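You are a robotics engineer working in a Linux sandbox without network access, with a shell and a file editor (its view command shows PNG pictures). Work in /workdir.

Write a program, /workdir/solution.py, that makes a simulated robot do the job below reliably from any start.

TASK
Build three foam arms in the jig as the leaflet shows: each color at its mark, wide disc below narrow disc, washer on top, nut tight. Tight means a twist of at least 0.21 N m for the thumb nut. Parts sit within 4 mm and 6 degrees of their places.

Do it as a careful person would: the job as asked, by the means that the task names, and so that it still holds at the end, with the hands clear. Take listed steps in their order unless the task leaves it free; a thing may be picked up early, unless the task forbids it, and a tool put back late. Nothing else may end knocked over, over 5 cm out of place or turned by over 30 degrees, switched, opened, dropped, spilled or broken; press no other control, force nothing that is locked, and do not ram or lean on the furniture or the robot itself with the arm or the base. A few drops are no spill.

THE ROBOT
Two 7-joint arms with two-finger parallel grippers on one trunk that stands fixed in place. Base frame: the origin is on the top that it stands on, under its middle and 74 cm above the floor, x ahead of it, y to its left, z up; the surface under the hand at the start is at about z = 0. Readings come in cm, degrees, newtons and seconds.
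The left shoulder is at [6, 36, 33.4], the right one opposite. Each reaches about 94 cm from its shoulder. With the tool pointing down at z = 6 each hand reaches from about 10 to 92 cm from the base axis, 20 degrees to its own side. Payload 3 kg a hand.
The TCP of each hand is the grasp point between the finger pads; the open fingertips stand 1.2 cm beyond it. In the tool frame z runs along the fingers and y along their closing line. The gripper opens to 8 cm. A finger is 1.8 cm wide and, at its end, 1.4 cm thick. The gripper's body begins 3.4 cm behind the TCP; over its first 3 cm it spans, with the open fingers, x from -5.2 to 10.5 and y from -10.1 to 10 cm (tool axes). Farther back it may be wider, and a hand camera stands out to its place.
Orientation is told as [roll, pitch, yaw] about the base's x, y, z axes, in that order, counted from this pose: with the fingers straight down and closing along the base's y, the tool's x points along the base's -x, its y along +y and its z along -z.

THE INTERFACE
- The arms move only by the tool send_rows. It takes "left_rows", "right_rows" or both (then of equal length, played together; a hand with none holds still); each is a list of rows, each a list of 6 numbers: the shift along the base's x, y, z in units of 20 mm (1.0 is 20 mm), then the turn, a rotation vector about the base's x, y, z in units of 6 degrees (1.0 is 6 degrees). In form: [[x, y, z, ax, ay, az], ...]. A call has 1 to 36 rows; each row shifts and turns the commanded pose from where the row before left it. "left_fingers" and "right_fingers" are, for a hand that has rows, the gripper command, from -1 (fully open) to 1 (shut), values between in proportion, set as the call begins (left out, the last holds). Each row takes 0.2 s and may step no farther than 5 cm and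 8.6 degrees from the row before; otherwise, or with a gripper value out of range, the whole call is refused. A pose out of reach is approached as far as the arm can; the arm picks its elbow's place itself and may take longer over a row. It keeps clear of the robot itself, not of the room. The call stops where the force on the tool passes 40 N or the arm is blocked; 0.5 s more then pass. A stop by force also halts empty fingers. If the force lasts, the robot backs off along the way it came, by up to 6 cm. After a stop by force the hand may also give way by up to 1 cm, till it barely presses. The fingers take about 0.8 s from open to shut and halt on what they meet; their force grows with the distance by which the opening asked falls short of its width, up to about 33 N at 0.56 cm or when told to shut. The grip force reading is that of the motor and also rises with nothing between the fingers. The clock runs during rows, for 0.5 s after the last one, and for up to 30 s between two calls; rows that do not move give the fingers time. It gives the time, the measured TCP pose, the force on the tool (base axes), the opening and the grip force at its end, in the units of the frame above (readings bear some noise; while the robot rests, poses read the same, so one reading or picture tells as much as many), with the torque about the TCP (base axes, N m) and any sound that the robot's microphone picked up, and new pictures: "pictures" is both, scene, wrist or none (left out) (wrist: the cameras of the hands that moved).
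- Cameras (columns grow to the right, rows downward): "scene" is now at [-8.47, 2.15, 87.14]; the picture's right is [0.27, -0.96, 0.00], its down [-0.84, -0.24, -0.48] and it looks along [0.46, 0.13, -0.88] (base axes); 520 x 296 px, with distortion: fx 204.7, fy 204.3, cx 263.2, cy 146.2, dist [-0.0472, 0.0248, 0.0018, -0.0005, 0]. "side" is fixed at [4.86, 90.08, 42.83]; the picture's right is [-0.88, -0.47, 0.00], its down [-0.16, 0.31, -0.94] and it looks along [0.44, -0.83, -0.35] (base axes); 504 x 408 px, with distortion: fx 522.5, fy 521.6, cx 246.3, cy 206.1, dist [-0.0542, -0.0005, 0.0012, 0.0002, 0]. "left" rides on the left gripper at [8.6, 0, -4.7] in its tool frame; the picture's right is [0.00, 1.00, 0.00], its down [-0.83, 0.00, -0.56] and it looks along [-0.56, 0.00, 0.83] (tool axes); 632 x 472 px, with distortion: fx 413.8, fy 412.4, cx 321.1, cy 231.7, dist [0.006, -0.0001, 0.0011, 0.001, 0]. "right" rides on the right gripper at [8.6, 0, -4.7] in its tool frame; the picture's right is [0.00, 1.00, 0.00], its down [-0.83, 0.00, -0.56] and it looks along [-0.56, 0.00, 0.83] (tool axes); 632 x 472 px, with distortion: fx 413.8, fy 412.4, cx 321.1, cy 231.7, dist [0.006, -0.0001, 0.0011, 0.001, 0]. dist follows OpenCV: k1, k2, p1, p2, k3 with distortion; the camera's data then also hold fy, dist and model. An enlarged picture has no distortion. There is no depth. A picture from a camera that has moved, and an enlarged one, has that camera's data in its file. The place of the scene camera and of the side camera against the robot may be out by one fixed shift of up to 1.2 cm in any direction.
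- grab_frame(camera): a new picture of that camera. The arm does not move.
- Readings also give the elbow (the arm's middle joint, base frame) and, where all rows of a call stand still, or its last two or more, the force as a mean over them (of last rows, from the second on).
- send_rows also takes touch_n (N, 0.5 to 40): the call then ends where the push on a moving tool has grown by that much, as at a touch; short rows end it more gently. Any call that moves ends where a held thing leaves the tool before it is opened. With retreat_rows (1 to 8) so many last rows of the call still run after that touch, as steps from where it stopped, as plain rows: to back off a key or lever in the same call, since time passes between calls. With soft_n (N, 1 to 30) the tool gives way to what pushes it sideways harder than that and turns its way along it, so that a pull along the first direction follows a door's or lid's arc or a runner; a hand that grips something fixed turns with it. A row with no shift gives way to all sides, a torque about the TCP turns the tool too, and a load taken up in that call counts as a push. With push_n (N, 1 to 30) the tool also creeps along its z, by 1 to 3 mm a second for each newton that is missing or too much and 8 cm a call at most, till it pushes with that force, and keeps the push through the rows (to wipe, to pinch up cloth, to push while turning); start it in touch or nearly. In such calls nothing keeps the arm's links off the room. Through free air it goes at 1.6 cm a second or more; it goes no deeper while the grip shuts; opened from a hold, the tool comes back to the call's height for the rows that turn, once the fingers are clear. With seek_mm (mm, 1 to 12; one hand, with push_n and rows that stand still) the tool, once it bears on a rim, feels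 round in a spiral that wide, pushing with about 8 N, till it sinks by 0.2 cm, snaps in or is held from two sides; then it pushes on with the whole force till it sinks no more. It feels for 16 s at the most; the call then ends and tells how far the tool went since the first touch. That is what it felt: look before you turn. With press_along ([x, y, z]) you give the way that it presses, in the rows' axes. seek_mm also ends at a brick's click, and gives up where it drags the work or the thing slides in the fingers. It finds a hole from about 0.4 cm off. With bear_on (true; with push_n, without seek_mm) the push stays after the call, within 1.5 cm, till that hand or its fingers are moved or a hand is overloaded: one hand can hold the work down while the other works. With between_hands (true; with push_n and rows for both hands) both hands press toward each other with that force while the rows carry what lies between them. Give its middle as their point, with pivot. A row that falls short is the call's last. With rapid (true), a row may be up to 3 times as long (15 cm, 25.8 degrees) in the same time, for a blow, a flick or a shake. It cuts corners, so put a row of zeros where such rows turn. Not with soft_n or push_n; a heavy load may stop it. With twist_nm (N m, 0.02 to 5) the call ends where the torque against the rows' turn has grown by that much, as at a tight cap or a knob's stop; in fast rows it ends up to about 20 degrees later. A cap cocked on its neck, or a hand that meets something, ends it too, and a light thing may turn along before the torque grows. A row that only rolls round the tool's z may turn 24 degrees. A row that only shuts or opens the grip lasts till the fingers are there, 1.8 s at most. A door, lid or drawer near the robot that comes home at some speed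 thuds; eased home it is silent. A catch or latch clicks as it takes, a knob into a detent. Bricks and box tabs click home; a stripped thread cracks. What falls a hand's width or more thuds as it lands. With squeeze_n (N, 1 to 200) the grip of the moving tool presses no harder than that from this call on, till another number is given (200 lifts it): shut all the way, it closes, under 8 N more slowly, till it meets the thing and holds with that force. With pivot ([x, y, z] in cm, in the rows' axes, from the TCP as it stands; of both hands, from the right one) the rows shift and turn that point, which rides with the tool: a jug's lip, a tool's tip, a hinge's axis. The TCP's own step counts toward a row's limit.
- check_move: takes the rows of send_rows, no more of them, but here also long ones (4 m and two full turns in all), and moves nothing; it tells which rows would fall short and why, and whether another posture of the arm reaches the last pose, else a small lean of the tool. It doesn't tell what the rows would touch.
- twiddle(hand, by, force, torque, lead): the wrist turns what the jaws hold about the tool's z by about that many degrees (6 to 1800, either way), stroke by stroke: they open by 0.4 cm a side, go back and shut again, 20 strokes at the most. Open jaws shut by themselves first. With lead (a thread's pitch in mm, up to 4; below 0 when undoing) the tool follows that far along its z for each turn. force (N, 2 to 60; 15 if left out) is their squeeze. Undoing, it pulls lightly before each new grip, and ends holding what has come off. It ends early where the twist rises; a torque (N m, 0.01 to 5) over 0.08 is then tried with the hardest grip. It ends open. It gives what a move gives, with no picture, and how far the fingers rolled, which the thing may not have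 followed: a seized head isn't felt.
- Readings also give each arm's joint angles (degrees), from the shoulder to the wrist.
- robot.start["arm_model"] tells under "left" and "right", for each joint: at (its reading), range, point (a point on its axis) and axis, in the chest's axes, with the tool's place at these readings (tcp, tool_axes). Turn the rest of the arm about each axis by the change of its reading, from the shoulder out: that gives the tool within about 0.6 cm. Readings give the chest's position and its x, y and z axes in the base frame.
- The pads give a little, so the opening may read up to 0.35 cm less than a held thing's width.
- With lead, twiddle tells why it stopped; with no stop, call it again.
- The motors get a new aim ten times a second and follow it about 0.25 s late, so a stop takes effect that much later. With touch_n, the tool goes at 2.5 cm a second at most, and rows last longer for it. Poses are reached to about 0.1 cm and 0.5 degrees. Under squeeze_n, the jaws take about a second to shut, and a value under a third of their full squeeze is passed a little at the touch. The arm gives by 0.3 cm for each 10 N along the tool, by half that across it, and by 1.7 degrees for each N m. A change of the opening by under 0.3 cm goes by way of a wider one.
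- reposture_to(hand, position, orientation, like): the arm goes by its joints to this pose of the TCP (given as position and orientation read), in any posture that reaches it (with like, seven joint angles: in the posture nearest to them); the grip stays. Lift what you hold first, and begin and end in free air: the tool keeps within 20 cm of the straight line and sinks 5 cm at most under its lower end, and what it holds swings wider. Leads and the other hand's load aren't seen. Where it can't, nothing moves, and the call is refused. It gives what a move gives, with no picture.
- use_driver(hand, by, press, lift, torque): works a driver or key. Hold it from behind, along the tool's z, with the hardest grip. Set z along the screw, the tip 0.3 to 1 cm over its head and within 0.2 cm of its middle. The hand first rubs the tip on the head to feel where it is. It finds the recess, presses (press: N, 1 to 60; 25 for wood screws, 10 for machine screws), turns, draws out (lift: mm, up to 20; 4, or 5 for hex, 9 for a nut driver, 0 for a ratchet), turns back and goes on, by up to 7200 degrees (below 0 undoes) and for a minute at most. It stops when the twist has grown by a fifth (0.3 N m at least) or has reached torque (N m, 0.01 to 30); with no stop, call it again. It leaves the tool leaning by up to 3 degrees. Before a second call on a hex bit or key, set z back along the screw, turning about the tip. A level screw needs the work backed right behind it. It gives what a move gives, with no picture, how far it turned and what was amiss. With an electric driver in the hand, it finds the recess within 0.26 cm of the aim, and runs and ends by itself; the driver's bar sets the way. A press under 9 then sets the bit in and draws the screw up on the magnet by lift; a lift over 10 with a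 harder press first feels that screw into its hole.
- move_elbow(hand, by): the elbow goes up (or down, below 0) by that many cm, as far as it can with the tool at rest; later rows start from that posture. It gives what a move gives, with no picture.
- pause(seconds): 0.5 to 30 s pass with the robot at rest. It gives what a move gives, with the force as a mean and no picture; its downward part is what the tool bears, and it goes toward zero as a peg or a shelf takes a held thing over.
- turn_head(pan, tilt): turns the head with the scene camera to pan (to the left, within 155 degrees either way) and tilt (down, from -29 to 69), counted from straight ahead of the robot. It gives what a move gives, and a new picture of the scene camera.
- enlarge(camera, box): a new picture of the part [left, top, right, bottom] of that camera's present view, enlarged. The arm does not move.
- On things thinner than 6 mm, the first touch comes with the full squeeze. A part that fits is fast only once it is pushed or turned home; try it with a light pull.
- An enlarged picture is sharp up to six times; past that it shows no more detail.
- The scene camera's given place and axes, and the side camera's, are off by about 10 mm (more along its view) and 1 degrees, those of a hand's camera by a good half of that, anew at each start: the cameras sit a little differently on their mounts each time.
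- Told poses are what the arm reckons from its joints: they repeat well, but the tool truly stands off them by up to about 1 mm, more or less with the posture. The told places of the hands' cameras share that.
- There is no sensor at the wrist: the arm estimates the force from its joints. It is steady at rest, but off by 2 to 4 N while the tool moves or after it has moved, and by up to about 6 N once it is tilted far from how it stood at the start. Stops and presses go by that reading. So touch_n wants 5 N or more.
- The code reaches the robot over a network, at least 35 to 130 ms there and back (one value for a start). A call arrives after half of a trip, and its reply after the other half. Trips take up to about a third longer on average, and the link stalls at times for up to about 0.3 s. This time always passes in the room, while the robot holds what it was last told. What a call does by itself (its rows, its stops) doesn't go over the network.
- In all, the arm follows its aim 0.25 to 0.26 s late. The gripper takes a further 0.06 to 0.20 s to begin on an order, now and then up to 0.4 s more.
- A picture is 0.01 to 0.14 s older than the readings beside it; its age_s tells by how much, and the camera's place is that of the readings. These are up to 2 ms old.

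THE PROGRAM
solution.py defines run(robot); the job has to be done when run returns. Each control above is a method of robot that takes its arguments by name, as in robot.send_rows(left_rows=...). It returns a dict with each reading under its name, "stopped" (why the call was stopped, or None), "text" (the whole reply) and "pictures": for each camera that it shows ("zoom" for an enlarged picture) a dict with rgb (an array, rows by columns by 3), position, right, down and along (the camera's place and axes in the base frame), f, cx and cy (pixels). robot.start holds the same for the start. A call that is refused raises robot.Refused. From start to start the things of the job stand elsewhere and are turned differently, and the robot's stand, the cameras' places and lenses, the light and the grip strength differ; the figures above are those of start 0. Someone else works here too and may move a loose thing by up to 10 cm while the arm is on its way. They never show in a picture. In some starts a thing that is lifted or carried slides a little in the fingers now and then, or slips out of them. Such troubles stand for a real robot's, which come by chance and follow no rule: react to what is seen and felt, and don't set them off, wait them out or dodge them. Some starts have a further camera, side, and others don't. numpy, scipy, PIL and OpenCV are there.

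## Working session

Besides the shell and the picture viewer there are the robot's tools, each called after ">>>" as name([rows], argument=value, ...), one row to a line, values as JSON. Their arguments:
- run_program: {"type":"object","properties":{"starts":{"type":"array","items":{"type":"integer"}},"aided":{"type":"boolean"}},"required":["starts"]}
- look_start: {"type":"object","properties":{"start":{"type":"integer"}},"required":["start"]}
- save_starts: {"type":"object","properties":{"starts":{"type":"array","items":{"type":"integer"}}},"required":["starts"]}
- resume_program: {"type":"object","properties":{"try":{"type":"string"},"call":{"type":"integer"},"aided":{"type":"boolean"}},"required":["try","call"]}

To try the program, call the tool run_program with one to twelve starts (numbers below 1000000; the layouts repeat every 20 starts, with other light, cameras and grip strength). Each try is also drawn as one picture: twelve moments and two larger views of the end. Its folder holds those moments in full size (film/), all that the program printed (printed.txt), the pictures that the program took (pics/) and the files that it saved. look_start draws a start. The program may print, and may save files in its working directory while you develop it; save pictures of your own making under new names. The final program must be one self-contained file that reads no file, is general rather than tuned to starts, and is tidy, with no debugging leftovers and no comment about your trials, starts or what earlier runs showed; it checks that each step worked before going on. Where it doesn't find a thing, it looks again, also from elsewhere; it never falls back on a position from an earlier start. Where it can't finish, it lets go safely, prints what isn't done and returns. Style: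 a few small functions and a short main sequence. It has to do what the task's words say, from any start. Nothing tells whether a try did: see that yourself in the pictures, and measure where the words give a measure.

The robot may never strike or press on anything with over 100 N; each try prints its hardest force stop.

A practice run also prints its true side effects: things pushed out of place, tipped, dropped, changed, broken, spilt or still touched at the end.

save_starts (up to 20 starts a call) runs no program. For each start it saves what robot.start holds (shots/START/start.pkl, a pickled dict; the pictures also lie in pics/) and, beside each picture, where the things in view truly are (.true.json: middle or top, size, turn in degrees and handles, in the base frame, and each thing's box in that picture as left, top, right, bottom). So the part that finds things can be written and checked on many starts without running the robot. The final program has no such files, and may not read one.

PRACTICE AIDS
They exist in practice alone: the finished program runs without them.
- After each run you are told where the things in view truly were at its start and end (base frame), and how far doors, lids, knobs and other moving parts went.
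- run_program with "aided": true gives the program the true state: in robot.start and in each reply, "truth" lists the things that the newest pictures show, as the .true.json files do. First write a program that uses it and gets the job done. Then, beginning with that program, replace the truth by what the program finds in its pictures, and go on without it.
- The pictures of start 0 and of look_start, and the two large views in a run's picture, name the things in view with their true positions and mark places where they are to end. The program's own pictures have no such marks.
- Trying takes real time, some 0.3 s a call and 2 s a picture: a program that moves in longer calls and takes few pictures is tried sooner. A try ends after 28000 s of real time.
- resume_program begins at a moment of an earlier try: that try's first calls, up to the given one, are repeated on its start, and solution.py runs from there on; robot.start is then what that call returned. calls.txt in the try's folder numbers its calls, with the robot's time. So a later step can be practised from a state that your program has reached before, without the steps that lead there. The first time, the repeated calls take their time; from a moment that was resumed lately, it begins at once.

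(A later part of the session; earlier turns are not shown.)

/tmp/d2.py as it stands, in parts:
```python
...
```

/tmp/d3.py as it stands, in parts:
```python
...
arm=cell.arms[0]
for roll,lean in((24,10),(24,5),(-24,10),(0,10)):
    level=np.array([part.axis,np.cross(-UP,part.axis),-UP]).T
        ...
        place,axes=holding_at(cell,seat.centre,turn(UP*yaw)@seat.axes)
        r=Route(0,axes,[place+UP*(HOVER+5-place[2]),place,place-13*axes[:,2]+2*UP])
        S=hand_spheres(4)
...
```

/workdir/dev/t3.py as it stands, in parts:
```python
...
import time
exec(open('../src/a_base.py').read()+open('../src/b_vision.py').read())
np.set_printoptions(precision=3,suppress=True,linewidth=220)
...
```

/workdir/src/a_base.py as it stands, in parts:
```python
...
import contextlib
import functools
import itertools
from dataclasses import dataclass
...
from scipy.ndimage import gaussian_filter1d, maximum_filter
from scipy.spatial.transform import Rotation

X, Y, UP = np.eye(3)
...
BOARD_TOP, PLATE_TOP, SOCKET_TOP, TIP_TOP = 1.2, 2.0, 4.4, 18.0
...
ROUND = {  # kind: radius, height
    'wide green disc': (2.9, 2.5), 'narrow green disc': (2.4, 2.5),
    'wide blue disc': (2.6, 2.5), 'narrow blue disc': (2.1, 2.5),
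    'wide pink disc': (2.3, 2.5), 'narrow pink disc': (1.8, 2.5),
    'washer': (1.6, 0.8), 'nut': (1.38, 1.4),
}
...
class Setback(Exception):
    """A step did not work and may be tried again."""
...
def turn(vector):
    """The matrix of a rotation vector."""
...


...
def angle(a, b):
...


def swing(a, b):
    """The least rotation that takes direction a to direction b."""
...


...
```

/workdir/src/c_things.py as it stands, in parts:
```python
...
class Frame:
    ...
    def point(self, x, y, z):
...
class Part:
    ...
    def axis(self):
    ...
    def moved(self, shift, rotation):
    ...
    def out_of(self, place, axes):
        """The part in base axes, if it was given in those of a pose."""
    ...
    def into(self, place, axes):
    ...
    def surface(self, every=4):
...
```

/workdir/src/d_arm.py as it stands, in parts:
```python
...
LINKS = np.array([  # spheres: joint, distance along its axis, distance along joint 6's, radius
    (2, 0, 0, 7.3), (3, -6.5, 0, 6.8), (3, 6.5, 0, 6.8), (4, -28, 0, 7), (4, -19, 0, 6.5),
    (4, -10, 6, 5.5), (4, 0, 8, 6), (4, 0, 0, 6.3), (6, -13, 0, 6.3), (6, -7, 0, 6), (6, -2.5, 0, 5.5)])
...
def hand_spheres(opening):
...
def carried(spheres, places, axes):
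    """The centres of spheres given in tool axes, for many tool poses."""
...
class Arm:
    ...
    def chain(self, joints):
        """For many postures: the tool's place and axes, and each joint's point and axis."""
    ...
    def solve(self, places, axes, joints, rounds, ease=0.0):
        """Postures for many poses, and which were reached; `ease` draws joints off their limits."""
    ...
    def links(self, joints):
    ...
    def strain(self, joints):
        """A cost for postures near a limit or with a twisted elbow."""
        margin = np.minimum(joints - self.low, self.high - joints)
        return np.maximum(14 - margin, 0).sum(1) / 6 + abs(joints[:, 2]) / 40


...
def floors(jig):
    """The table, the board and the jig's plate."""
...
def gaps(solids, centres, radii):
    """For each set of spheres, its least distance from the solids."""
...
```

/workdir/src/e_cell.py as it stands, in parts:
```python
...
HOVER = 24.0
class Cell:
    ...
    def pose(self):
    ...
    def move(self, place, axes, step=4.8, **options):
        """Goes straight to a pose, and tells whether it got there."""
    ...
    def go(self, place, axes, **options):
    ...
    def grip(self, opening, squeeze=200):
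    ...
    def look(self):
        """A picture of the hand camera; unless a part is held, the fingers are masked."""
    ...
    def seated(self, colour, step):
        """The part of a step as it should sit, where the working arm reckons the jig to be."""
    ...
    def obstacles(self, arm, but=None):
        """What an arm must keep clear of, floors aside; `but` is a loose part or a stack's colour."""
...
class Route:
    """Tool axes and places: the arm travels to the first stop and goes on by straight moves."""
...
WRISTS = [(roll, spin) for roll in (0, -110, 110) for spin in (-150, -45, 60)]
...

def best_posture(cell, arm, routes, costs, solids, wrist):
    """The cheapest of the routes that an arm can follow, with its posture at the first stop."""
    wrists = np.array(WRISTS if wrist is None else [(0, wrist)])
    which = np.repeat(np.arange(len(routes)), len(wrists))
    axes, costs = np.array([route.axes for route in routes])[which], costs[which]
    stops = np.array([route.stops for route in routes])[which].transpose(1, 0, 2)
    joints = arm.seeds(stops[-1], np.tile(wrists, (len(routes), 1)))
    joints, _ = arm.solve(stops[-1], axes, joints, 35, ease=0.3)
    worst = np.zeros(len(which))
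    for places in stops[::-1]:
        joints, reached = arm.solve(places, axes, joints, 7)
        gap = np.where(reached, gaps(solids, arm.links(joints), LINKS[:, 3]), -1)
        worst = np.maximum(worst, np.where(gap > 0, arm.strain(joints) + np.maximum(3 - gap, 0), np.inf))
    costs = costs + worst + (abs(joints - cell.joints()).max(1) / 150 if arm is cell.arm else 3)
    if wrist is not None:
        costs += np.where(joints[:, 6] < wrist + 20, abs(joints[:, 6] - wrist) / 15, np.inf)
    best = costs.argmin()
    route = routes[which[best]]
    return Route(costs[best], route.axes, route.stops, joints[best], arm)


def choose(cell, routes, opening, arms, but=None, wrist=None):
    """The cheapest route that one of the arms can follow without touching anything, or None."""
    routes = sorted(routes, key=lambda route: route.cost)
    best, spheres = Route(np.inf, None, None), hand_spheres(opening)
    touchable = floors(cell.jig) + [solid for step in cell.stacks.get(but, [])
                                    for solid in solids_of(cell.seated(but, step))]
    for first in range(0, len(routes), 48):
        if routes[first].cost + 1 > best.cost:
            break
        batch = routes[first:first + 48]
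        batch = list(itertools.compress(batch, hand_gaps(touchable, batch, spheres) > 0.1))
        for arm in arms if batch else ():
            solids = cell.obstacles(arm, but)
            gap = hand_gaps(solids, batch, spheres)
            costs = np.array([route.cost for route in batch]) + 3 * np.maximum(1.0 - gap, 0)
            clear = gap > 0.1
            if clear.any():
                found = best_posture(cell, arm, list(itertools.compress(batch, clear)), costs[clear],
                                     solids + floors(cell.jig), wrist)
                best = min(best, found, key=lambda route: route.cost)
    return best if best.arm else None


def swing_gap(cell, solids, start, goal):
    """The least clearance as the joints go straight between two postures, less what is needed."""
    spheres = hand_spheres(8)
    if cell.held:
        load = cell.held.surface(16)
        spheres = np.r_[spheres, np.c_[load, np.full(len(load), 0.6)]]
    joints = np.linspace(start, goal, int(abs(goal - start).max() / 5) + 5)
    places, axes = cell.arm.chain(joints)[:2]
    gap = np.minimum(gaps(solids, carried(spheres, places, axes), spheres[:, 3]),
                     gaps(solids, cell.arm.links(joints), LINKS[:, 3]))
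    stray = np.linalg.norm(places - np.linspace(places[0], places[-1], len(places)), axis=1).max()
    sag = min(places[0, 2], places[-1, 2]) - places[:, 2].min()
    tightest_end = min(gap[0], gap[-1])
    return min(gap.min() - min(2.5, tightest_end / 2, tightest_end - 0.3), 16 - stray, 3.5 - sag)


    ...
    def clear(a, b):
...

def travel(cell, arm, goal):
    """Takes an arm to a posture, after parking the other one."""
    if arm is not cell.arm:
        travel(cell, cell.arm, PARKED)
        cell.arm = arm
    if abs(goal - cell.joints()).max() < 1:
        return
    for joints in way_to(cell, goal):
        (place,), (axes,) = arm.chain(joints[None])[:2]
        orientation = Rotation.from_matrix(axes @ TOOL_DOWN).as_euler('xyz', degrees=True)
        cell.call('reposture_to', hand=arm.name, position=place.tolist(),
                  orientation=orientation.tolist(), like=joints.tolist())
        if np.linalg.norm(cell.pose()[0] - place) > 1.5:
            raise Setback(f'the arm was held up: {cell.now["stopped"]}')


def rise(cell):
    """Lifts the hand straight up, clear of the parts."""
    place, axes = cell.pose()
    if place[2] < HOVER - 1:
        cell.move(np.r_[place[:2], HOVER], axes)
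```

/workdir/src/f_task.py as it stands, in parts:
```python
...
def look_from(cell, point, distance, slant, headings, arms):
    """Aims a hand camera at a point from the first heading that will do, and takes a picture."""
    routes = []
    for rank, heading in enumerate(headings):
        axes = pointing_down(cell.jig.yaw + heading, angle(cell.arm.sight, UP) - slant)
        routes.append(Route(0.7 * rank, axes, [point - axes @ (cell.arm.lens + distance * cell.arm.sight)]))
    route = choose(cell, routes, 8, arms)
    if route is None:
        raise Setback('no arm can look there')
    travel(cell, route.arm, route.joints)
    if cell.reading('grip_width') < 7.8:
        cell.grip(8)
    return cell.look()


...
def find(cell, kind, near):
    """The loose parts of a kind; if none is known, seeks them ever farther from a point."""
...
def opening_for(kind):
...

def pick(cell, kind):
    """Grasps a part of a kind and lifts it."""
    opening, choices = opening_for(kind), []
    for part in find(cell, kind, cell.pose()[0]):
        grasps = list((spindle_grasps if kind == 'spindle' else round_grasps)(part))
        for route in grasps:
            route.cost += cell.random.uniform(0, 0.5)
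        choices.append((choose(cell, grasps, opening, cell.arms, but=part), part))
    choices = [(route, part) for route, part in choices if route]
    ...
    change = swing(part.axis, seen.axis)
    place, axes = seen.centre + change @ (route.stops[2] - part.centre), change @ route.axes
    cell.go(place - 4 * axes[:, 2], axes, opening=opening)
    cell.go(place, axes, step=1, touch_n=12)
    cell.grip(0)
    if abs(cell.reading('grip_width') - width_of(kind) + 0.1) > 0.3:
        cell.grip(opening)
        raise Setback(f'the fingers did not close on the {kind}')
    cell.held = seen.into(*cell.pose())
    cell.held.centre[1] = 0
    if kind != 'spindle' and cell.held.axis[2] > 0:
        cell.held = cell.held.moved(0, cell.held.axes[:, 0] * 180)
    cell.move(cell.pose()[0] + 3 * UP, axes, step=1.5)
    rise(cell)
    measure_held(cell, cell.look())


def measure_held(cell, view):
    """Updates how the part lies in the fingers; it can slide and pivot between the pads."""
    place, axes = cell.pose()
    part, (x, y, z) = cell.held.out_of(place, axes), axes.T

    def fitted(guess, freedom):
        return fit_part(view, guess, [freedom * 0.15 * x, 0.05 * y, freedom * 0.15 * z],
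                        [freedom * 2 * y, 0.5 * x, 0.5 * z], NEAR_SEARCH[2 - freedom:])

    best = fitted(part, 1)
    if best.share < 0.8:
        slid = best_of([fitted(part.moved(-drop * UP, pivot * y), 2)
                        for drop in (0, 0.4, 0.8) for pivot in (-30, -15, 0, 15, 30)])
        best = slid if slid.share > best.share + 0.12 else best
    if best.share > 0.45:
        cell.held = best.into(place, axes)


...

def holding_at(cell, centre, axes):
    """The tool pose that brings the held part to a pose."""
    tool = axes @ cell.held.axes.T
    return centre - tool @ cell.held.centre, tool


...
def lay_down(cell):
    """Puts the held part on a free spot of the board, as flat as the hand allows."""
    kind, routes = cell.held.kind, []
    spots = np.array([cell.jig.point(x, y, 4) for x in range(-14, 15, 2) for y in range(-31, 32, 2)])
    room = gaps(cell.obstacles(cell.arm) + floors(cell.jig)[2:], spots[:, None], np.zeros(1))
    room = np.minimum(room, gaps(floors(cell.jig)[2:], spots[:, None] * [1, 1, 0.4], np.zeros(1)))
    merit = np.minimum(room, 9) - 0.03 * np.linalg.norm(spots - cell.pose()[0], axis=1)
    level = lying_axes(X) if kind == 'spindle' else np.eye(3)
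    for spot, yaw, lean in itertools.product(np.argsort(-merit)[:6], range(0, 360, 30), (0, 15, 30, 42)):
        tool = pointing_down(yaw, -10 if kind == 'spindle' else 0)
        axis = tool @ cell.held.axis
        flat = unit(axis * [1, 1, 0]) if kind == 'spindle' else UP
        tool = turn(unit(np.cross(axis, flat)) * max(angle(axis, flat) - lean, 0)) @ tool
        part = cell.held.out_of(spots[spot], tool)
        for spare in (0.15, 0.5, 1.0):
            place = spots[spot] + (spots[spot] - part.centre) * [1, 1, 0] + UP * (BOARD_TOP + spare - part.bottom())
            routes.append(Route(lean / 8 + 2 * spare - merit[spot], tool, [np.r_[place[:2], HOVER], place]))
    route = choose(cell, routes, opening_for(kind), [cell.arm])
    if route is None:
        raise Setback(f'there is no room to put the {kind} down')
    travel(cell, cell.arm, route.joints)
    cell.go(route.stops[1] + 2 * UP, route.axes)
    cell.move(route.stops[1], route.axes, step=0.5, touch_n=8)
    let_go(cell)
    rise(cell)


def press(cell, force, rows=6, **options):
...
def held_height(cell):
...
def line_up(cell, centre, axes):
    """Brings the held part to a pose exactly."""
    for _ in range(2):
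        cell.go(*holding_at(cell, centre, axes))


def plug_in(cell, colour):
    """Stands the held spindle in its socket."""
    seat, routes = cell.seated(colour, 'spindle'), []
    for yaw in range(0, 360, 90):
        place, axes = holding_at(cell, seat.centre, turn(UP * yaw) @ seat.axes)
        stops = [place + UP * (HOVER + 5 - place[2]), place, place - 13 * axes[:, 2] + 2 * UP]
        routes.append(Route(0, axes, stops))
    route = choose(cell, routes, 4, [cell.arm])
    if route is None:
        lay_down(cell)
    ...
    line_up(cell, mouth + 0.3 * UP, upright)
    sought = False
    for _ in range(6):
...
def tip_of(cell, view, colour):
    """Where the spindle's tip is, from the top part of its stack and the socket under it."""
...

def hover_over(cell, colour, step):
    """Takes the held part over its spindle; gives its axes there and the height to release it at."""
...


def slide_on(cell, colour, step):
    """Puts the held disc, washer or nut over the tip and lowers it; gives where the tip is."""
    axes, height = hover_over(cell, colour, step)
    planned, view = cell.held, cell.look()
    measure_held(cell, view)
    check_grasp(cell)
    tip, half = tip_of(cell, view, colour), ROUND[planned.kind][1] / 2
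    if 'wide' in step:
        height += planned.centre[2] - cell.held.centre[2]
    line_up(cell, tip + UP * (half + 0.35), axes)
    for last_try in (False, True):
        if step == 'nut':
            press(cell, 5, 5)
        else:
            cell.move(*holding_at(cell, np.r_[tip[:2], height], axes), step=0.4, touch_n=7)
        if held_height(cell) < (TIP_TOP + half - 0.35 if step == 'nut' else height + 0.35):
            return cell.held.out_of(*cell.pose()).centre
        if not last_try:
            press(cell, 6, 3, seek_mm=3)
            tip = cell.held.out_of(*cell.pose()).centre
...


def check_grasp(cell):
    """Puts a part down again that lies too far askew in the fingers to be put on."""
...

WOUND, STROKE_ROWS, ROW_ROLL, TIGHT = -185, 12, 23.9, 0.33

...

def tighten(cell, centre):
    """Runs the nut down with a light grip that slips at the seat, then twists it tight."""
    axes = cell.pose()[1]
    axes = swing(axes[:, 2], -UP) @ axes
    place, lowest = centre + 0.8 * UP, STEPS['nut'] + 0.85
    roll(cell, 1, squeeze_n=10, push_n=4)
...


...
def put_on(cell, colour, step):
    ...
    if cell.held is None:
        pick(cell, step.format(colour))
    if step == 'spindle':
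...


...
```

```bash
cd /workdir && python3 - <<'E'
f='src/e_cell.py'; s=open(f).read()
a=s.index("def swing_gap"); b=s.index("def travel")
s=s[:a]+'''def clearances(cell, solids, joints):
    """For many postures of the working arm: the tool's place, and the gap round arm, hand and load."""
    spheres = hand_spheres(8)
    if cell.held:
        load = cell.held.surface(16)
        spheres = np.r_[spheres, np.c_[load, np.full(len(load), 0.6)]]
    places, axes = cell.arm.chain(joints)[:2]
    return places, np.minimum(gaps(solids, carried(spheres, places, axes), spheres[:, 3]),
                              gaps(solids, cell.arm.links(joints), LINKS[:, 3]))


def can_swing(cell, solids, start, goal):
    """Whether the joints may go straight between two postures."""
    places, gap = clearances(cell, solids, np.linspace(start, goal, int(abs(goal - start).max() / 5) + 5))
    stray = np.linalg.norm(places - np.linspace(places[0], places[-1], len(places)), axis=1).max()
    sag, at_ends = min(places[[0, -1], 2]) - places[:, 2].min(), min(gap[[0, -1]])
    return gap.min() > min(2.5, at_ends / 2, at_ends - 0.3) and stray < 16 and sag < 3.5


def waypoints(cell, solids, start, goal):
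    """Free postures above and around the straight way between two others."""
    between = np.linspace(start, goal, 7).repeat(16, 0)
    places, axes = cell.arm.chain(between)[:2]
    places[:, 2] = np.maximum(places[:, 2], HOVER) + cell.random.uniform(3, 22, len(places))
    places[:, :2] += cell.random.normal(0, 5, (len(places), 2))
    joints = cell.arm.solve(places, axes, between + cell.random.normal(0, 6, between.shape), 8)[0]
    return joints[clearances(cell, solids, joints)[1] > 3]


def way_to(cell, goal):
    """Postures that lead to a goal, by way of others where the straight way is not clear."""
    start, solids = cell.joints(), cell.obstacles(cell.arm) + floors(cell.jig)
    if can_swing(cell, solids, start, goal):
        return [goal]
    nodes = np.r_[[start, goal], waypoints(cell, solids, start, goal)]
    lengths, known = (abs(nodes[:, None] - nodes).max(2) + 40) ** 1.3, set()
    lengths[0, 1] = lengths[1, 0] = np.inf
    for _ in range(300):
        distance, onward = dijkstra(lengths, indices=1, return_predecessors=True)
        if np.isinf(distance[0]):
            break
        way = [0]
        while way[-1] != 1:
            way.append(onward[way[-1]])
        for a, b in set(zip(way, way[1:])) - known:
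            if not can_swing(cell, solids, nodes[a], nodes[b]):
                lengths[a, b] = lengths[b, a] = np.inf
                break
            known.add((a, b))
        else:
            return nodes[way[1:]]
    raise Setback('no clear way was found')


'''+s[b:]
open(f,'w').write(s)
f='src/a_base.py'; s=open(f).read()
s=s.replace("import functools\n","").replace("from scipy.spatial","from scipy.sparse.csgraph import dijkstra\nfrom scipy.spatial")
open(f,'w').write(s)
f='src/f_task.py'; s=open(f).read()
s=s.replace("""        stops = [place + UP * (HOVER + 5 - place[2]), place, place - 13 * axes[:, 2] + 2 * UP]
""","""        back = place - 6 * axes[:, 2]
        stops = [np.r_[place[:2], HOVER + 5], place, back, np.r_[back[:2], HOVER]]
""")
s=s.replace("""    place, axes = cell.pose()
    cell.go(place - 5 * axes[:, 2] + 0.3 * UP, axes)
    cell.go(route.stops[2], axes, opening=8)
""","""    place, axes = cell.pose()
    cell.go(place - 6 * axes[:, 2], axes)
    cell.grip(8)
""")
open(f,'w').write(s)
E
V=1 timeout 500 python3 dev/mock.py 0 2>&1 | tail -n +24 | head -120
```

```text
   released spindle [36.  10.  10.1] tilt 0
 109.4 repost right [27.2 35.6 24. ] [ 55.  49.  19.  62.  16.  77. -25.]
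 121.1 repost right [25.7 22.  27.7] [ 51.  17.  18. 105.  10.  63. -57.]
 123.0 repost right [21.  13.6 24. ] [ 69.   1.   3. 132.   7.  46. -83.]
   laid down spindle [22.  13.   2.9] tilt 90
At 129 s: the spindle cannot be stood up with this grasp.
 134.4 repost right [37.  10.  34.5] [ 48.  12.   0. 100.  21.  87.  44.]
 140.1 repost right [22.2 12.5 24. ] [ 65.  -1.   5. 136.  14.  41. -91.]
 153.8 repost right [35.8  0.6 29. ] [ 48. -18.  -1. 160. 157.  44.  14.]
   released spindle [36.   1.  10.1] tilt 0
 170.4 repost right [37.7  0.3 69. ] [ 27. -22.  -2. 113.  77.  88.  18.]
 173.4 repost right [ 32.9 -36.   73. ] [  0. -30.   0.  85.   0. 125.   0.]
 176.0 repost left [50.6  7.6 57.9] [ 27.  -2.   6.  84.  -3.  98. -56.]
 178.4 repost left [ 27.2 -22.8  24. ] [  59.   19.   13.  108.   -5.   54. -107.]
 190.0 repost left [36. 19. 24.] [  30.  -29.    0.  162.    0.   47. -120.]
   released wide green disc [36.  19.  14.3] tilt 0
 200.0 repost left [35.  -9.5 24. ] [ 64.   5.  -7. 127.   1.  48. -93.]
 211.2 repost left [36. 10. 24.] [ 41. -18.   0. 153.   0.  45. -79.]
   released wide blue disc [36.  10.  14.3] tilt 0
 221.7 repost left [ 34.  -23.4  24. ] [ 62.  24.   3. 100.  -2.  57. -84.]
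 233.1 repost left [36.  1. 24.] [ 49.  -7.   0. 142.   0.  45. -71.]
   released wide pink disc [36.   1.  14.3] tilt 0
 243.1 repost left [ 44.  -12.2  24. ] [ 64.  17. -13. 110.   5.  53. -86.]
 254.7 repost left [36. 19. 24.] [  29.  -29.    0.  162.    0.   47. -120.]
   released narrow green disc [36.  19.  14.8] tilt 0
 266.4 repost left [ 48.5 -28.   24. ] [ 58.  60.   2.  38. -12.  90.  -1.]
 279.2 repost left [36.1 10.1 24. ] [  38.  -17.   -0.  152.   13.   47. -107.]
   released narrow blue disc [36.  10.  14.8] tilt 0
 288.6 repost left [28.7 -8.6 24. ] [  56.   -1.    7.  134.    0.   47. -102.]
 299.4 repost left [36.  1. 24.] [  50.   -7.   -0.  142.   -0.   45. -101.]
   released narrow pink disc [36.   1.  14.8] tilt 0
 310.3 repost left [55.  42.7 24. ] [  -9.   -2.    1.  136.    0.   46. -158.]
 321.8 repost left [36. 19. 24.] [  30.  -29.   -0.  162.   -0.   47. -150.]
   released washer [36.  19.  16.5] tilt 0
 332.7 repost left [46.9 30.7 24. ] [-21. -18.  29. 150.  12.  46. -47.]
 344.9 repost left [36. 10. 24.] [ 41. -18.   0. 153.  -0.  45. -34.]
   released washer [36.  10.  16.5] tilt 0
 353.4 repost left [49.  25.7 24. ] [ 58. -14. -45. 145. -14.  46.   9.]
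 365.4 repost left [36.  1. 24.] [ 49.  -7.  -0. 142.  -0.  45.  64.]
   released washer [36.   1.  16.5] tilt 0
 376.0 repost left [27.3  4.2 24. ] [ 58. -21.  -2. 156.  -1.  45.  72.]
 392.2 repost left [36. 19. 24.] [  30.  -29.    0.  162.    0.   47. -180.]
   !! row not reached left [36.  19.  18.9] [  58.2  -23.7  -32.8  164.3  -20.9   37.9 -207. ]
   !! row not reached left [36.  19.  18.9] [  89.6  -44.2  -67.9  160.8  -53.3   53.8 -207. ]
   !! row not reached left [36.  19.  18.9] [ 102.7  -80.8  -77.9  157.8  -75.4   86.  -207. ]
   !! row not reached left [36.  19.  18.9] [ 106.7  -97.   -78.5  157.3  -83.4  102.9 -207. ]
   !! row not reached left [36.  19.  18.9] [ 105.5  -97.   -78.7  158.7  -85.5  103.1 -207. ]
   !! row not reached left [36.  19.  18.9] [ 104.5  -97.   -79.   159.5  -86.4  102.2 -207. ]
   !! row not reached left [36.  19.  18.9] [ 103.3  -97.   -79.4  160.2  -87.1  101.  -207. ]
   !! row not reached left [36.  19.  18.9] [ 102.   -97.   -79.9  160.8  -87.4   99.7 -207. ]
   !! row not reached left [36.  19.  18.9] [ 100.8  -97.   -80.4  161.2  -87.6   98.4 -207. ]
   released nut [36.  19.  18.1] tilt 0
   !! row not reached left [36.  19.  18.9] [ 94.7 -54.3 -72.8 159.7 -61.1  62.3 117. ]
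   !! row not reached left [36.  19.  18.9] [ 64.1 -25.3 -39.6 163.9 -25.6  39.  117. ]
   !! row not reached left [36.  19.  18.9] [ 24.  -20.8   6.3 164.9   3.9  35.8 117. ]
   !! row not reached left [36.  19.  18.9] [-18.2 -31.6  54.6 162.7  38.3  43.6 117. ]
   !! row not reached left [36.  19.  18.9] [-40.7 -69.2  76.6 158.4  69.9  75.5 117. ]
   !! row not reached left [36.  19.  18.8] [-42.8 -77.3  77.7 158.   73.9  82.8 117. ]
   !! row not reached left [36.  19.  18.8] [-45.4 -88.7  78.5 157.4  78.8  93.2 117. ]
At 404 s: the hand was held up: None.
 413.1 repost left [23.4 -0.9 24. ] [ 65. -12.  -2. 145.   6.  55.  29.]
 424.0 repost left [22.1 -7.1 24. ] [ 68.  -4.  -0. 136.   7.  56.  33.]
   laid down nut [22. -7.  2.] tilt 0
At 430 s: the nut lay askew in the fingers.
 436.2 repost left [32.9 36.  73. ] [  0. -30.   0.  85.   0. 125.   0.]
 438.5 repost right [47.1 -3.9 50.6] [ 26.  -7.  12. 101.  -2.  86.  29.]
 440.5 repost right [26.2 22.2 24. ] [ 56.  18.  16. 110.  -6.  53.  60.]
 456.1 repost right [36. 19. 24.] [  62.   19.   -0.  107.    0.   54. -179.]
   released nut [36.  19.  18.1] tilt 0
   released nut [36.  19.  17.4] tilt 0
   released nut [36.  19.  17.4] tilt 0
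   released nut [36.  19.  17.4] tilt 0
   released nut [36.  19.  17.4] tilt 0
   released nut [36.  19.  17.4] tilt 0
   released nut [36.  19.  17.4] tilt 0
 544.5 repost right [37.  10.  34.5] [ 48.  12.   0. 100.  21.  87.  44.]
 549.8 repost right [22.8 -6.2 24. ] [ 50. -23.  10. 156.   7.  58.   9.]
 560.8 repost right [22.1 -6.9 24. ] [ 50. -25.  12. 157.   6.  58.  -4.]
   laid down nut [22.  -7.   2.1] tilt 0
At 567 s: the nut lay askew in the fingers.
 570.4 repost right [ 37.  -17.   34.5] [ 25. -16.   0. 132.  12.  90.  22.]
 573.8 repost right [22.6 -6.  24. ] [ 50. -23.  11. 155.   5.  58.  -3.]
 584.6 repost right [22.1 -6.9 24. ] [ 50. -25.  12. 157.   6.  58.  -4.]
   laid down nut [22.  -7.   2.1] tilt 0
At 591 s: the nut lay askew in the fingers.
 594.2 repost right [ 37.  -17.   34.5] [ 25. -16.   0. 132.  12.  90.  22.]
 597.7 repost right [22.6 -6.  24. ] [ 50. -23.  11. 155.   5.  58.  -3.]
 608.4 repost right [22.1 -6.9 24. ] [ 50. -25.  12. 157.   6.  58.  -4.]
   laid down nut [22.  -7.   2.1] tilt 0
At 615 s: the nut lay askew in the fingers.
 618.1 repost right [ 37.  -17.   34.5] [ 25. -16.   0. 132.  12.  90.  22.]
 621.5 repost right [22.6 -6.  24. ] [ 50. -23.  11. 155.   5.  58.  -3.]
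 632.3 repost right [22.1 -6.9 24. ] [ 50. -25.  12. 157.   6.  58.  -4.]
   laid down nut [22.  -7.   2.1] tilt 0
At 638 s: the nut lay askew in the fingers.
 641.9 repost right [ 37.  -17.   34.5] [ 25. -16.   0. 132.  12.  90.  22.]
 645.3 repost right [22.6 -6.  24. ] [ 50. -23.  11. 155.   5.  58.  -3.]
 656.1 repost right [22.1 -6.9 24. ] [ 50. -25.  12. 157.   6.  58.  -4.]
   laid down nut [22.  -7.   2.1] tilt 0
At 662 s: the nut lay askew in the fingers.
 665.7 repost right [ 37.  -17.   34.5] [ 25. -16.   0. 132.  12.  90.  22.]
 669.2 repost right [22.8 -6.2 24. ] [ 50. -23.  10. 156.   7.  58.   9.]
 680.1 repost right [22.1 -6.9 24. ] [ 50. -25.  12. 157.   6.  58.  -4.]
   laid down nut [22.  -7.   2.1] tilt 0
At 686 s: the nut lay askew in the fingers.
 689.8 repost right [ 37.  -17.   34.5] [ 25. -16.   0. 132.  12.  90.  22.]
 693.2 repost right [22.8 -6.2 24. ] [ 50. -23.  10. 156.   7.  58.   9.]
 704.2 repost right [22.1 -6.9 24. ] [ 50. -25.  12. 157.   6.  58.  -4.]
   laid down nut [22.  -7.   2.1] tilt 0
At 710 s: the nut lay askew in the fingers.
 713.9 repost right [ 37.  -17.   34.5] [ 25. -16.   0. 132.  12.  90.  22.]
 717.3 repost right [22.6 -6.  24. ] [ 50. -23.  11. 155.   5.  58.  -3.]
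 728.1 repost right [22.1 -6.9 24. ] [ 50. -25.  12. 157.   6.  58.  -4.]
   laid down nut [22.  -7.   2.1] tilt 0
At 734 s: the nut lay askew in the fingers.
Not done: nut of the blue arm, nut of the pink arm
 737.2 repost right [ 32.9 -36.   73. ] [  0. -30.   0.  85.   0. 125.   0.]
   time 737 calls 535 cpu 33 max 3.0
```

```bash
cd /workdir && python3 - <<'E'
s=open('/tmp/d3.py').read()
s=s.replace("((24,10),(24,5),(-24,10),(0,10))","((-24,10),(-24,5),(-27,5),(-30,5))").replace("r=Route(0,axes,[place+UP*(HOVER+5-place[2]),place,place-13*axes[:,2]+2*UP])","back=place-6*axes[:,2]; r=Route(0,axes,[np.r_[place[:2],29],place,back,np.r_[back[:2],24]])")
s=s.replace("        S=hand","        if axes[1,2]<.7: continue\n        S=hand")
open('/tmp/d3.py','w').write(s)
E
python3 /tmp/d3.py 0; cat dev/e4.py
```

```text
roll -24 10 [-0.4  0.2 -0.9]
   [ 0.4  0.9 -0.2] [2.9 1.5] 2.9 [ 46. -18.  -1. 160. 151.  45.  17.]
       [  2. -27.  47. 162. 152.  54.  34.] [ True] [12.3 14.7 14.3 10.8  7.5 10.2 14.2 10.6  9.2 14.8 19.4]
       [ -1.  28.  35. 154. 148.  70. -12.] [ True] [12.5 12.3 13.6 12.9 12.4 17.1 10.1 11.7  3.4  3.7  2.4]
       [ -6.  21.  34. 164. 143.  74. -10.] [ True] [11.5 10.3 14.2 10.4  8.5 13.2 11.4  8.2  4.2  3.7  4.1]
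       [  0. -26.  46. 172. 152.  64.  29.] [False] [12.6 14.5 14.4 10.3  4.   5.6  9.9  5.7  4.7 10.  14.5]
roll -24 5 [-0.4  0.1 -0.9]
   [ 0.4  0.9 -0.1] [2.3 0.8] inf [ -34.   27.   62.  172.  -34.  -31. -203.]
       [  0. -25.  48. 164. 155.  61.  30.] [ True] [12.7 14.9 14.5 11.1  6.9  9.2 13.4 10.   9.  14.7 19.2]
       [ -2.  32.  34. 154. 144.  76. -15.] [ True] [12.  11.5 13.4 13.3 12.8 17.2  7.8  9.7  1.3  2.5  1.3]
       [ -7.  28.  31. 163. 138.  80. -15.] [ True] [11.   9.1 13.6 11.1  9.6 13.7  8.5  7.7  2.   1.6  2.5]
       [ -1. -23.  45. 172. 154.  71.  25.] [False] [13.  14.5 14.  10.2  3.9  5.6 10.   5.8  5.3 10.7 15.2]
roll -27 5 [-0.5  0.1 -0.9]
   [ 0.5  0.9 -0.1] [2.3 0.8] inf [ -29.   22.   60.  172.  -30.  -31. -200.]
       [  1. -26.  49. 164. 160.  58.  29.] [ True] [12.4 15.  14.3 10.6  6.8  8.8 12.9  9.9  8.4 14.3 19. ]
       [ -2.  32.  35. 155. 149.  77. -16.] [ True] [12.  11.8 13.4 13.1 12.6 16.4  7.6  9.6  1.3  2.3  1.2]
       [ -6.  28.  32. 164. 143.  82. -16.] [ True] [11.1  9.5 13.6 10.8  9.2 12.7  8.2  7.   2.2  1.6  2.7]
       [  1. -25.  47. 172. 160.  69.  24.] [False] [12.5 14.7 14.5 10.1  3.9  5.   9.3  5.8  4.8 10.5 15.2]
roll -30 5 [-0.5  0.1 -0.9]
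   [ 0.5  0.9 -0.1] [2.3 0.8] inf [ -24.   18.   57.  172.  -25.  -31. -197.]
       [  4. -25.  47. 164. 162.  55.  26.] [False] [11.7 14.5 14.5 10.9  7.   8.7 12.8 10.   8.1 14.1 18.9]
       [ -1.  33.  35. 156. 153.  79. -18.] [ True] [11.9 12.2 13.4 13.  12.3 15.7  7.3  9.6  1.5  2.2  1.2]
       [ -6.  29.  33. 165. 147.  84. -18.] [ True] [11.2  9.9 13.6 10.6  8.9 11.8  8.   6.3  2.4  1.8  2.9]
       [ 10. -23.  40. 172. 162.  65.  20.] [False] [10.6 13.  15.  10.5  4.1  4.8  9.1  5.7  4.2 10.1 14.8]
def run(robot):
    b=Bot(robot); h='right'
    b.go('left',[40,45,48],ori(0,0,0))
    b.go(h,[40,-10,32],ori(0,0,0))
    for k,(x,y,th) in enumerate([(37,19,0),(30.5,10,0),(24,1,25)]):
        R1=rot([1,0,0],10)@ori(0,0,90)
        Rg=rot([0,1,0],th)@R1
        g=np.array([x,35.7,3.6])-Rg[:,2]*0.4
        repo(b,h,[x+5,28,28],Rg,[67,40,10,88,0,36,-10])
        b.go(h,g-Rg[:,2]*7,Rg,f=0.2)
        b.go(h,g,Rg,step=2,touch_n=8)
        fingers(b,h,1)
        b.snap('side',f's{k}')
        b.go(h,g+[0,0,1.5],Rg,step=1)
        b.go(h,g+[0,0,1.5]-Rg[:,2]*6,Rg,step=2)
        b.go(h,[x+5,28,28],Rg)
        M=rot([0,0,1],180)@rot([1,0,0],-90)
        Ri=M@Rg; off=M@(g-[x,35,3.6])
        repo(b,h,[36,y-2,28],Ri,[10,40,30,130,125,50,0])
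        b.go(h,off+[36,y,13.2],Ri)
        b.go(h,off+[36,y,13.2],Ri)
        TT(b,'spindle',[36,y,10])
        b.go(h,off+[36,y,9.5],Ri,step=0.5,touch_n=10,**({'soft_n':2} if k==1 else {}))
        TT(b,'spindle',[36,y,10])
        if k==2:
            b.last=robot.send_rows(right_rows=[[0]*6]*3,push_n=10,seek_mm=4,press_along=[0,0,-1]); print(extra(b.last),b.last['right_position'])
            TT(b,'spindle',[36,y,10])
        fingers(b,h,0)
        p,_=b.pose(h)
        b.go(h,p-Ri[:,2]*5,Ri)
        b.go(h,[36,y-5,28],Ri)
        TT(b,'spindle',[36,y,10])
    repo(b,h,[40,-10,32],ori(0,0,0),[20,0,0,140,0,60,20])
    b.snap('side','endside')
```

```bash
cd /workdir && python3 - <<'E'
f='src/d_arm.py'; s=open(f).read()
s=s.replace('''        """A cost for postures near a limit or with a twisted elbow."""
        margin = np.minimum(joints - self.low, self.high - joints)
        return np.maximum(14 - margin, 0).sum(1) / 6 + abs(joints[:, 2]) / 40
''','''        """A cost for postures near a limit, reaching across or with a twisted elbow."""
        margin = np.minimum(joints - self.low, self.high - joints)
        across = np.maximum(joints[:, 0] - 30, 0)
        return np.maximum(14 - margin, 0).sum(1) / 6 + across / 25 + abs(joints[:, 2]) / 40
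''')
open(f,'w').write(s)
f='src/e_cell.py'; s=open(f).read()
s=s.replace("def best_posture(cell, arm, routes, costs, solids, wrist):","def best_posture(cell, arm, routes, costs, solids, wound):")
s=s.replace("""    wrists = np.array(WRISTS if wrist is None else [(0, wrist)])
""","""    far_back = (arm.low[6] + arm.high[6]) / 2 - arm.sense * 140
    wrists = np.array([(0, far_back)] if wound else WRISTS)
""")
s=s.replace("""if arm is cell.arm else 3)
    if wrist is not None:
        costs += np.where(joints[:, 6] < wrist + 20, abs(joints[:, 6] - wrist) / 15, np.inf)
""","""if arm is cell.arm else 1.5)
    if wound:
        costs[abs(joints[:, 6] - far_back) > 9] = np.inf
""")
s=s.replace('''def choose(cell, routes, opening, arms, but=None, wrist=None):
    """The cheapest route that one of the arms can follow without touching anything, or None."""''',
'''def choose(cell, routes, opening, arms, but=None, wound=False):
    """The cheapest route that one of the arms can follow without touching anything, or None.

    `wound` asks for the wrist to be turned far back, ready to tighten a nut.
    """''')
s=s.replace("solids + floors(cell.jig), wrist)","solids + floors(cell.jig), wound)")
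a=s.index("def rise")
s=s[:a]+'''def rise(cell):
    """Lifts the hand straight up, clear of the parts or as far as the arm reaches."""
    place, axes = cell.pose()
    if place[2] < HOVER - 1:
        places = np.linspace(np.r_[place[:2], HOVER], place, 8)
        reached = cell.arm.solve(places, axes[None], np.tile(cell.joints(), (8, 1)), 12)[1]
        cell.move(places[reached.argmax()], axes)
'''
open(f,'w').write(s)

f='src/f_task.py'; s=open(f).read()
a=s.index("def pick("); b=s.index("    travel(cell, route.arm, route.joints)\n    cell.loose.remove(part)")
s=s[:a]+'''def in_fingers(part, place, axes):
    """A part in tool axes once the fingers have centred it; a round one's z faces the palm."""
    held = part.into(place, axes)
    held.centre[1] = 0
    return held.moved(0, held.axes[:, 0] * 180) if part.kind != 'spindle' and held.axis[2] > 0 else held


def grasp_options(cell, arm, part, colour, step):
    """An arm's best grasps of a part, until one also lets it put the part in its place."""
    grasps = list((spindle_grasps if step == 'spindle' else round_grasps)(part))
    for route in grasps:
        route.cost += cell.random.uniform(0, 0.5)
    for _ in range(6):
        route = choose(cell, grasps, opening_for(part.kind), [arm], but=part)
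        if route is None:
            return
        onward = plan_placing(cell, arm, in_fingers(part, route.stops[2], route.axes), colour, step)
        route.cost += (onward.cost if onward else 20) - 3 * part.share
        yield route, part
        if onward:
            return
        grasps = [other for other in grasps if not np.allclose(other.axes, route.axes)]


def pick(cell, colour, step):
    """Grasps a part for a step and lifts it."""
    kind = step.format(colour)
    opening = opening_for(kind)
    options = [option for part in find(cell, kind, cell.pose()[0]) for arm in cell.arms
               for option in grasp_options(cell, arm, part, colour, step)]
    if not options:
        cell.loose = [part for part in cell.loose if part.kind != kind]
        raise Setback(f'there is no room to grasp a {kind}')
    route, part = min(options, key=lambda option: option[0].cost)
'''+s[b:]
s=s.replace("""    cell.held = seen.into(*cell.pose())
    cell.held.centre[1] = 0
    if kind != 'spindle' and cell.held.axis[2] > 0:
        cell.held = cell.held.moved(0, cell.held.axes[:, 0] * 180)
""","""    cell.held = in_fingers(seen, *cell.pose())
""")
s=s.replace('''def holding_at(cell, centre, axes):
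    """The tool pose that brings the held part to a pose."""
    tool = axes @ cell.held.axes.T
    return centre - tool @ cell.held.centre, tool
''','''def holding_at(held, centre, axes):
    """The tool pose that brings a held part to a pose."""
    tool = axes @ held.axes.T
    return centre - tool @ held.centre, tool


def ways_into_socket(held, seat):
    for yaw, height in itertools.product(range(0, 360, 90), (HOVER + 5, HOVER - 4)):
        place, axes = holding_at(held, seat.centre, turn(UP * yaw) @ seat.axes)
        yield Route(height < HOVER, axes, [np.r_[place[:2], height], place, place - 5 * axes[:, 2]])


def ways_onto_spindle(held, seat):
    """Down to where a part is let go: as near its seat as there is room for the hand."""
    lowest = TIP_TOP + 0.1 if seat.kind == 'nut' else seat.centre[2] + 0.15
    highest = TIP_TOP + ROUND[seat.kind][1] / 2 - 0.5
    for yaw, height in itertools.product(range(0, 360, 15), np.arange(lowest, highest, 0.4)):
        place, axes = holding_at(held, np.r_[seat.centre[:2], height], turn(UP * yaw))
        yield Route(height - lowest, axes, [np.r_[place[:2], HOVER], place])


def plan_placing(cell, arm, held, colour, step):
    """The route on which an arm can put a part in its place with a given grasp, or None."""
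    seat, opening, askew = cell.seated(colour, step), opening_for(held.kind), angle(held.axis, -UP)
    if step == 'spindle':
        return choose(cell, ways_into_socket(held, seat), opening, [arm])
    if askew > 32 or step == 'nut' and (askew > 5 or abs(held.centre[0]) > 0.25 or held.centre[2] > 1.1):
        return None
    return choose(cell, ways_onto_spindle(held, seat), opening, [arm], colour, wound=step == 'nut')


def carry_over(cell, colour, step):
    """Takes the held part over its place, measuring it again there; gives the route on from there."""
    for _ in range(3):
        route, planned = plan_placing(cell, cell.arm, cell.held, colour, step), cell.held
        if route is None:
            break
        travel(cell, cell.arm, route.joints)
        measure_held(cell, cell.look())
        if angle(planned.axis, cell.held.axis) < 3 and np.linalg.norm(planned.centre - cell.held.centre) < 0.3:
            return planned.out_of(route.stops[1], route.axes)
    lay_down(cell)
    raise Setback(f'the {planned.kind} lay badly in the fingers')
''')
s=s.replace("holding_at(cell, centre, axes))","holding_at(cell.held, centre, axes))")
a=s.index("def plug_in"); b=s.index("    sought = False")
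s=s[:a]+'''def plug_in(cell, colour):
    """Stands the held spindle in its socket."""
    seat = carry_over(cell, colour, 'spindle')
    mouth = seat.centre + UP * (SOCKET_TOP - PLATE_TOP)
    cell.go(*holding_at(cell.held, mouth + 2.5 * UP, seat.axes))
    measure_held(cell, cell.look())
    line_up(cell, mouth + 0.3 * UP, seat.axes)
'''+s[b:]
s=s.replace("cell.go(place - 6 * axes[:, 2], axes)\n    cell.grip(8)","cell.go(place - 5 * axes[:, 2], axes)\n    cell.grip(8)")
a=s.index("def hover_over"); b=s.index("WOUND, STROKE")
s=s[:a]+'''def slide_on(cell, colour, step):
    """Puts the held disc, washer or nut over the tip and lowers it."""
    goal = carry_over(cell, colour, step)
    tip, half = tip_of(cell, cell.look(), colour), ROUND[goal.kind][1] / 2
    line_up(cell, tip + UP * (half + 0.35), goal.axes)
    for last_try in (False, True):
        if step == 'nut':
            press(cell, 5, 5)
        else:
            cell.move(*holding_at(cell.held, np.r_[tip[:2], goal.centre[2]], goal.axes), step=0.4, touch_n=7)
        if held_height(cell) < (TIP_TOP + half - 0.35 if step == 'nut' else goal.centre[2] + 0.35):
            return
        if not last_try:
            press(cell, 6, 3, seek_mm=3)
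            tip = cell.held.out_of(*cell.pose()).centre
    raise Setback(f'the {goal.kind} did not go onto the spindle')


'''+s[b:]
s=s.replace("WOUND, STROKE_ROWS, ROW_ROLL, TIGHT = -185, 12,","STROKE_ROWS, ROW_ROLL, TIGHT = 12,")
s=s.replace("def tighten(cell, centre):","def tighten(cell):").replace("""    axes = cell.pose()[1]
    axes = swing(axes[:, 2], -UP) @ axes
    place, lowest = centre + 0.8 * UP,""","""    axes = cell.pose()[1]
    axes = swing(axes[:, 2], -UP) @ axes
    place, lowest = cell.held.out_of(*cell.pose()).centre + 0.8 * UP,""")
s=s.replace("pick(cell, step.format(colour))","pick(cell, colour, step)").replace("""        check_grasp(cell)
        centre = slide_on(cell, colour, step)
        if step == 'nut':
            tighten(cell, centre)""","""        slide_on(cell, colour, step)
        if step == 'nut':
            tighten(cell)""")
s=s.replace("""    merit = np.minimum(room, 9) - 0.03 * np.linalg.norm(spots - cell.pose()[0], axis=1)
""","""    merit = np.minimum(room, 9) - 0.06 * np.linalg.norm(spots - cell.jig.point(4, 0, 4), axis=1)
""")
open(f,'w').write(s)
E
timeout 580 python3 dev/mock.py 0 1 2 3 4 5 6 7 8 9 > /tmp/m1.txt 2>&1 &
timeout 575 python3 dev/mock.py 10 11 12 13 14 15 16 17 18 19 > /tmp/m2.txt 2>&1; wait; grep -v "released nut" /tmp/m1.txt /tmp/m2.txt -h | cut -c1-170 | head -120
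```

```text
(no output)
```

```bash
cd /workdir; ps aux | grep mock | head; wc /tmp/m1.txt /tmp/m2.txt; grep -n "def carry_over\|def grasp_options" src/f_task.py
```

```text
agent     3368  0.0  0.0   4320  2672 ?        S    13:04   0:00 grep mock
0 0 0 /tmp/m1.txt
0 0 0 /tmp/m2.txt
0 0 0 total
158:def grasp_options(cell, arm, part, colour, step):
257:def carry_over(cell, colour, step):
```

```bash
cd /workdir && export OMP_NUM_THREADS=1 OPENBLAS_NUM_THREADS=1 && (V=1 timeout 150 python3 -u dev/mock.py 0 > /tmp/m1.txt 2>&1 & timeout 150 python3 -u dev/mock.py 10 > /tmp/m2.txt 2>&1; wait); grep -v "released nut" /tmp/m1.txt /tmp/m2.txt -h | cut -c1-170 | tail -n +17 | head -90
```

```text
  47.9 repost left [32.9 36.  73. ] [  0. -30.   0.  85.   0. 125.   0.]
  50.4 repost right [44.6 20.7 44.3] [ 41.  20.  19.  78.  -7.  76. -16.]
  52.2 repost right [37.  34.6 24. ] [ 53.  42.  18.  74.  -9.  56. -20.]
  65.7 repost right [36.  18.6 29. ] [ 45.   8.  10. 131. 130.  48.  30.]
   released spindle [36.  19.  10.1] tilt 0
  85.4 repost right [26.4 21.2 33.1] [ 46.   9.  12. 116.  61.  63.   9.]
  88.1 repost right [31.2 34.6 24. ] [ 53.  39.  20.  80.  -4.  56. -19.]
 101.6 repost right [36.   9.6 29. ] [ 40.  -4.   8. 146. 133.  51.  28.]
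   released spindle [36.  10.  10.1] tilt 0
 119.2 repost right [26.9 35.1 24. ] [ 50.  43.  24.  75.  13.  65. -25.]
 132.8 repost right [35.8  0.6 29. ] [ 34. -19.  14. 160. 157.  45.  19.]
   released spindle [36.   1.  10.1] tilt 0
 152.6 repost right [41.  -1.4 69.3] [ 11. -16.   7. 105.  77.  97.  20.]
 155.7 repost right [ 32.9 -36.   73. ] [  0. -30.   0.  85.   0. 125.   0.]
 158.7 repost left [42.5 10.2 57.7] [ 33. -16.   4. 100.  -4.  97. -74.]
 161.7 repost left [ 27.2 -22.8  24. ] [  50.   20.   22.  108.   -9.   54. -149.]
 173.3 repost left [36. 19. 24.] [  30.  -29.    0.  162.    0.   47. -120.]
   released wide green disc [36.  19.  14.3] tilt 0
 184.3 repost left [35.  -9.5 24. ] [ 64.   5.  -7. 127.   1.  48. -93.]
 195.5 repost left [36. 10. 24.] [ 39. -18.   2. 153.   1.  45. -80.]
   released wide blue disc [36.  10.  14.3] tilt 0
 208.1 repost left [ 34.  -23.4  24. ] [ 47.  25.  21. 100. -10.  57. -49.]
 219.5 repost left [36.  1. 24.] [ 46.  -7.   3. 142.   1.  45. -86.]
   released wide pink disc [36.   1.  14.3] tilt 0
 230.3 repost left [ 44.  -12.2  24. ] [  22.   19.   32.  110.  -13.   54. -105.]
 242.0 repost left [36. 19. 24.] [  29.  -29.    0.  162.    0.   47. -120.]
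   released narrow green disc [36.  19.  14.8] tilt 0
 254.9 repost left [ 48.5 -28.   24. ] [ 58.  60.   2.  38. -12.  90.  -1.]
 267.7 repost left [36.1 10.1 24. ] [  38.  -17.    0.  152.   14.   47. -107.]
   released narrow blue disc [36.  10.  14.8] tilt 0
 278.5 repost left [28.7 -8.6 24. ] [  35.   -1.   28.  134.    1.   47. -118.]
 289.8 repost left [36.  1. 24.] [  46.   -7.    3.  142.    1.   45. -101.]
   released narrow pink disc [36.   1.  14.8] tilt 0
 305.4 repost left [55.  42.7 24. ] [  -9.   -2.    1.  136.    0.   46. -158.]
 317.0 repost left [36. 19. 24.] [  30.  -29.   -0.  162.   -0.   47. -150.]
   released washer [36.  19.  16.5] tilt 0
 330.7 repost left [46.9 30.7 24. ] [-21. -18.  29. 150.  12.  46. -47.]
 342.8 repost left [36. 10. 24.] [ 29. -19.  12. 153.   5.  45.   7.]
   released washer [36.  10.  16.5] tilt 0
 353.2 repost left [49.  25.7 24. ] [ 44. -12. -30. 145.  -8.  45.   5.]
 364.9 repost left [36.  1. 24.] [ 45.  -7.   4. 142.   1.  45.  19.]
   released washer [36.   1.  16.5] tilt 0
 415.0 repost left [27.3  4.2 24. ] [ 27. -24.  31. 155.  16.  47.  59.]
 426.5 repost left [36. 19. 24.] [ 30. -29.  -0. 162.  -0.  47.  90.]
 552.4 repost left [22.4 -0.3 24. ] [ 67. -18.  -1. 153.  -0.  45. -39.]
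 566.1 repost left [36. 10. 24.] [ 38. -18.   3. 153.   2.  45. 100.]
 677.2 repost left [32.9 36.  73. ] [  0. -30.   0.  85.   0. 125.   0.]
 679.6 repost right [41.  17.2 40.1] [48. 14. 11. 90. -5. 76. 47.]
 681.4 repost right [26.2 22.2 24. ] [ 56.  18.  16. 110.  -6.  53.  60.]
 697.3 repost right [36.  1. 24.] [  51.   -5.    0.  139.    0.   46. -189.]
 785.6 repost right [ 32.9 -36.   73. ] [  0. -30.   0.  85.   0. 125.   0.]
   time 786 calls 451 cpu 140 max 41.8
== start 10 [31.  0.  0.] 15
At 24 s: no arm can look there.
At 26 s: no arm can look there.
At 27 s: no arm can look there.
Not done: spindle of the green arm, spindle of the blue arm, spindle of the pink arm, wide green disc of the green arm, wide blue disc of the blue arm, wide pink disc of 
   time 30 calls 19 cpu 0 max 0.1
```

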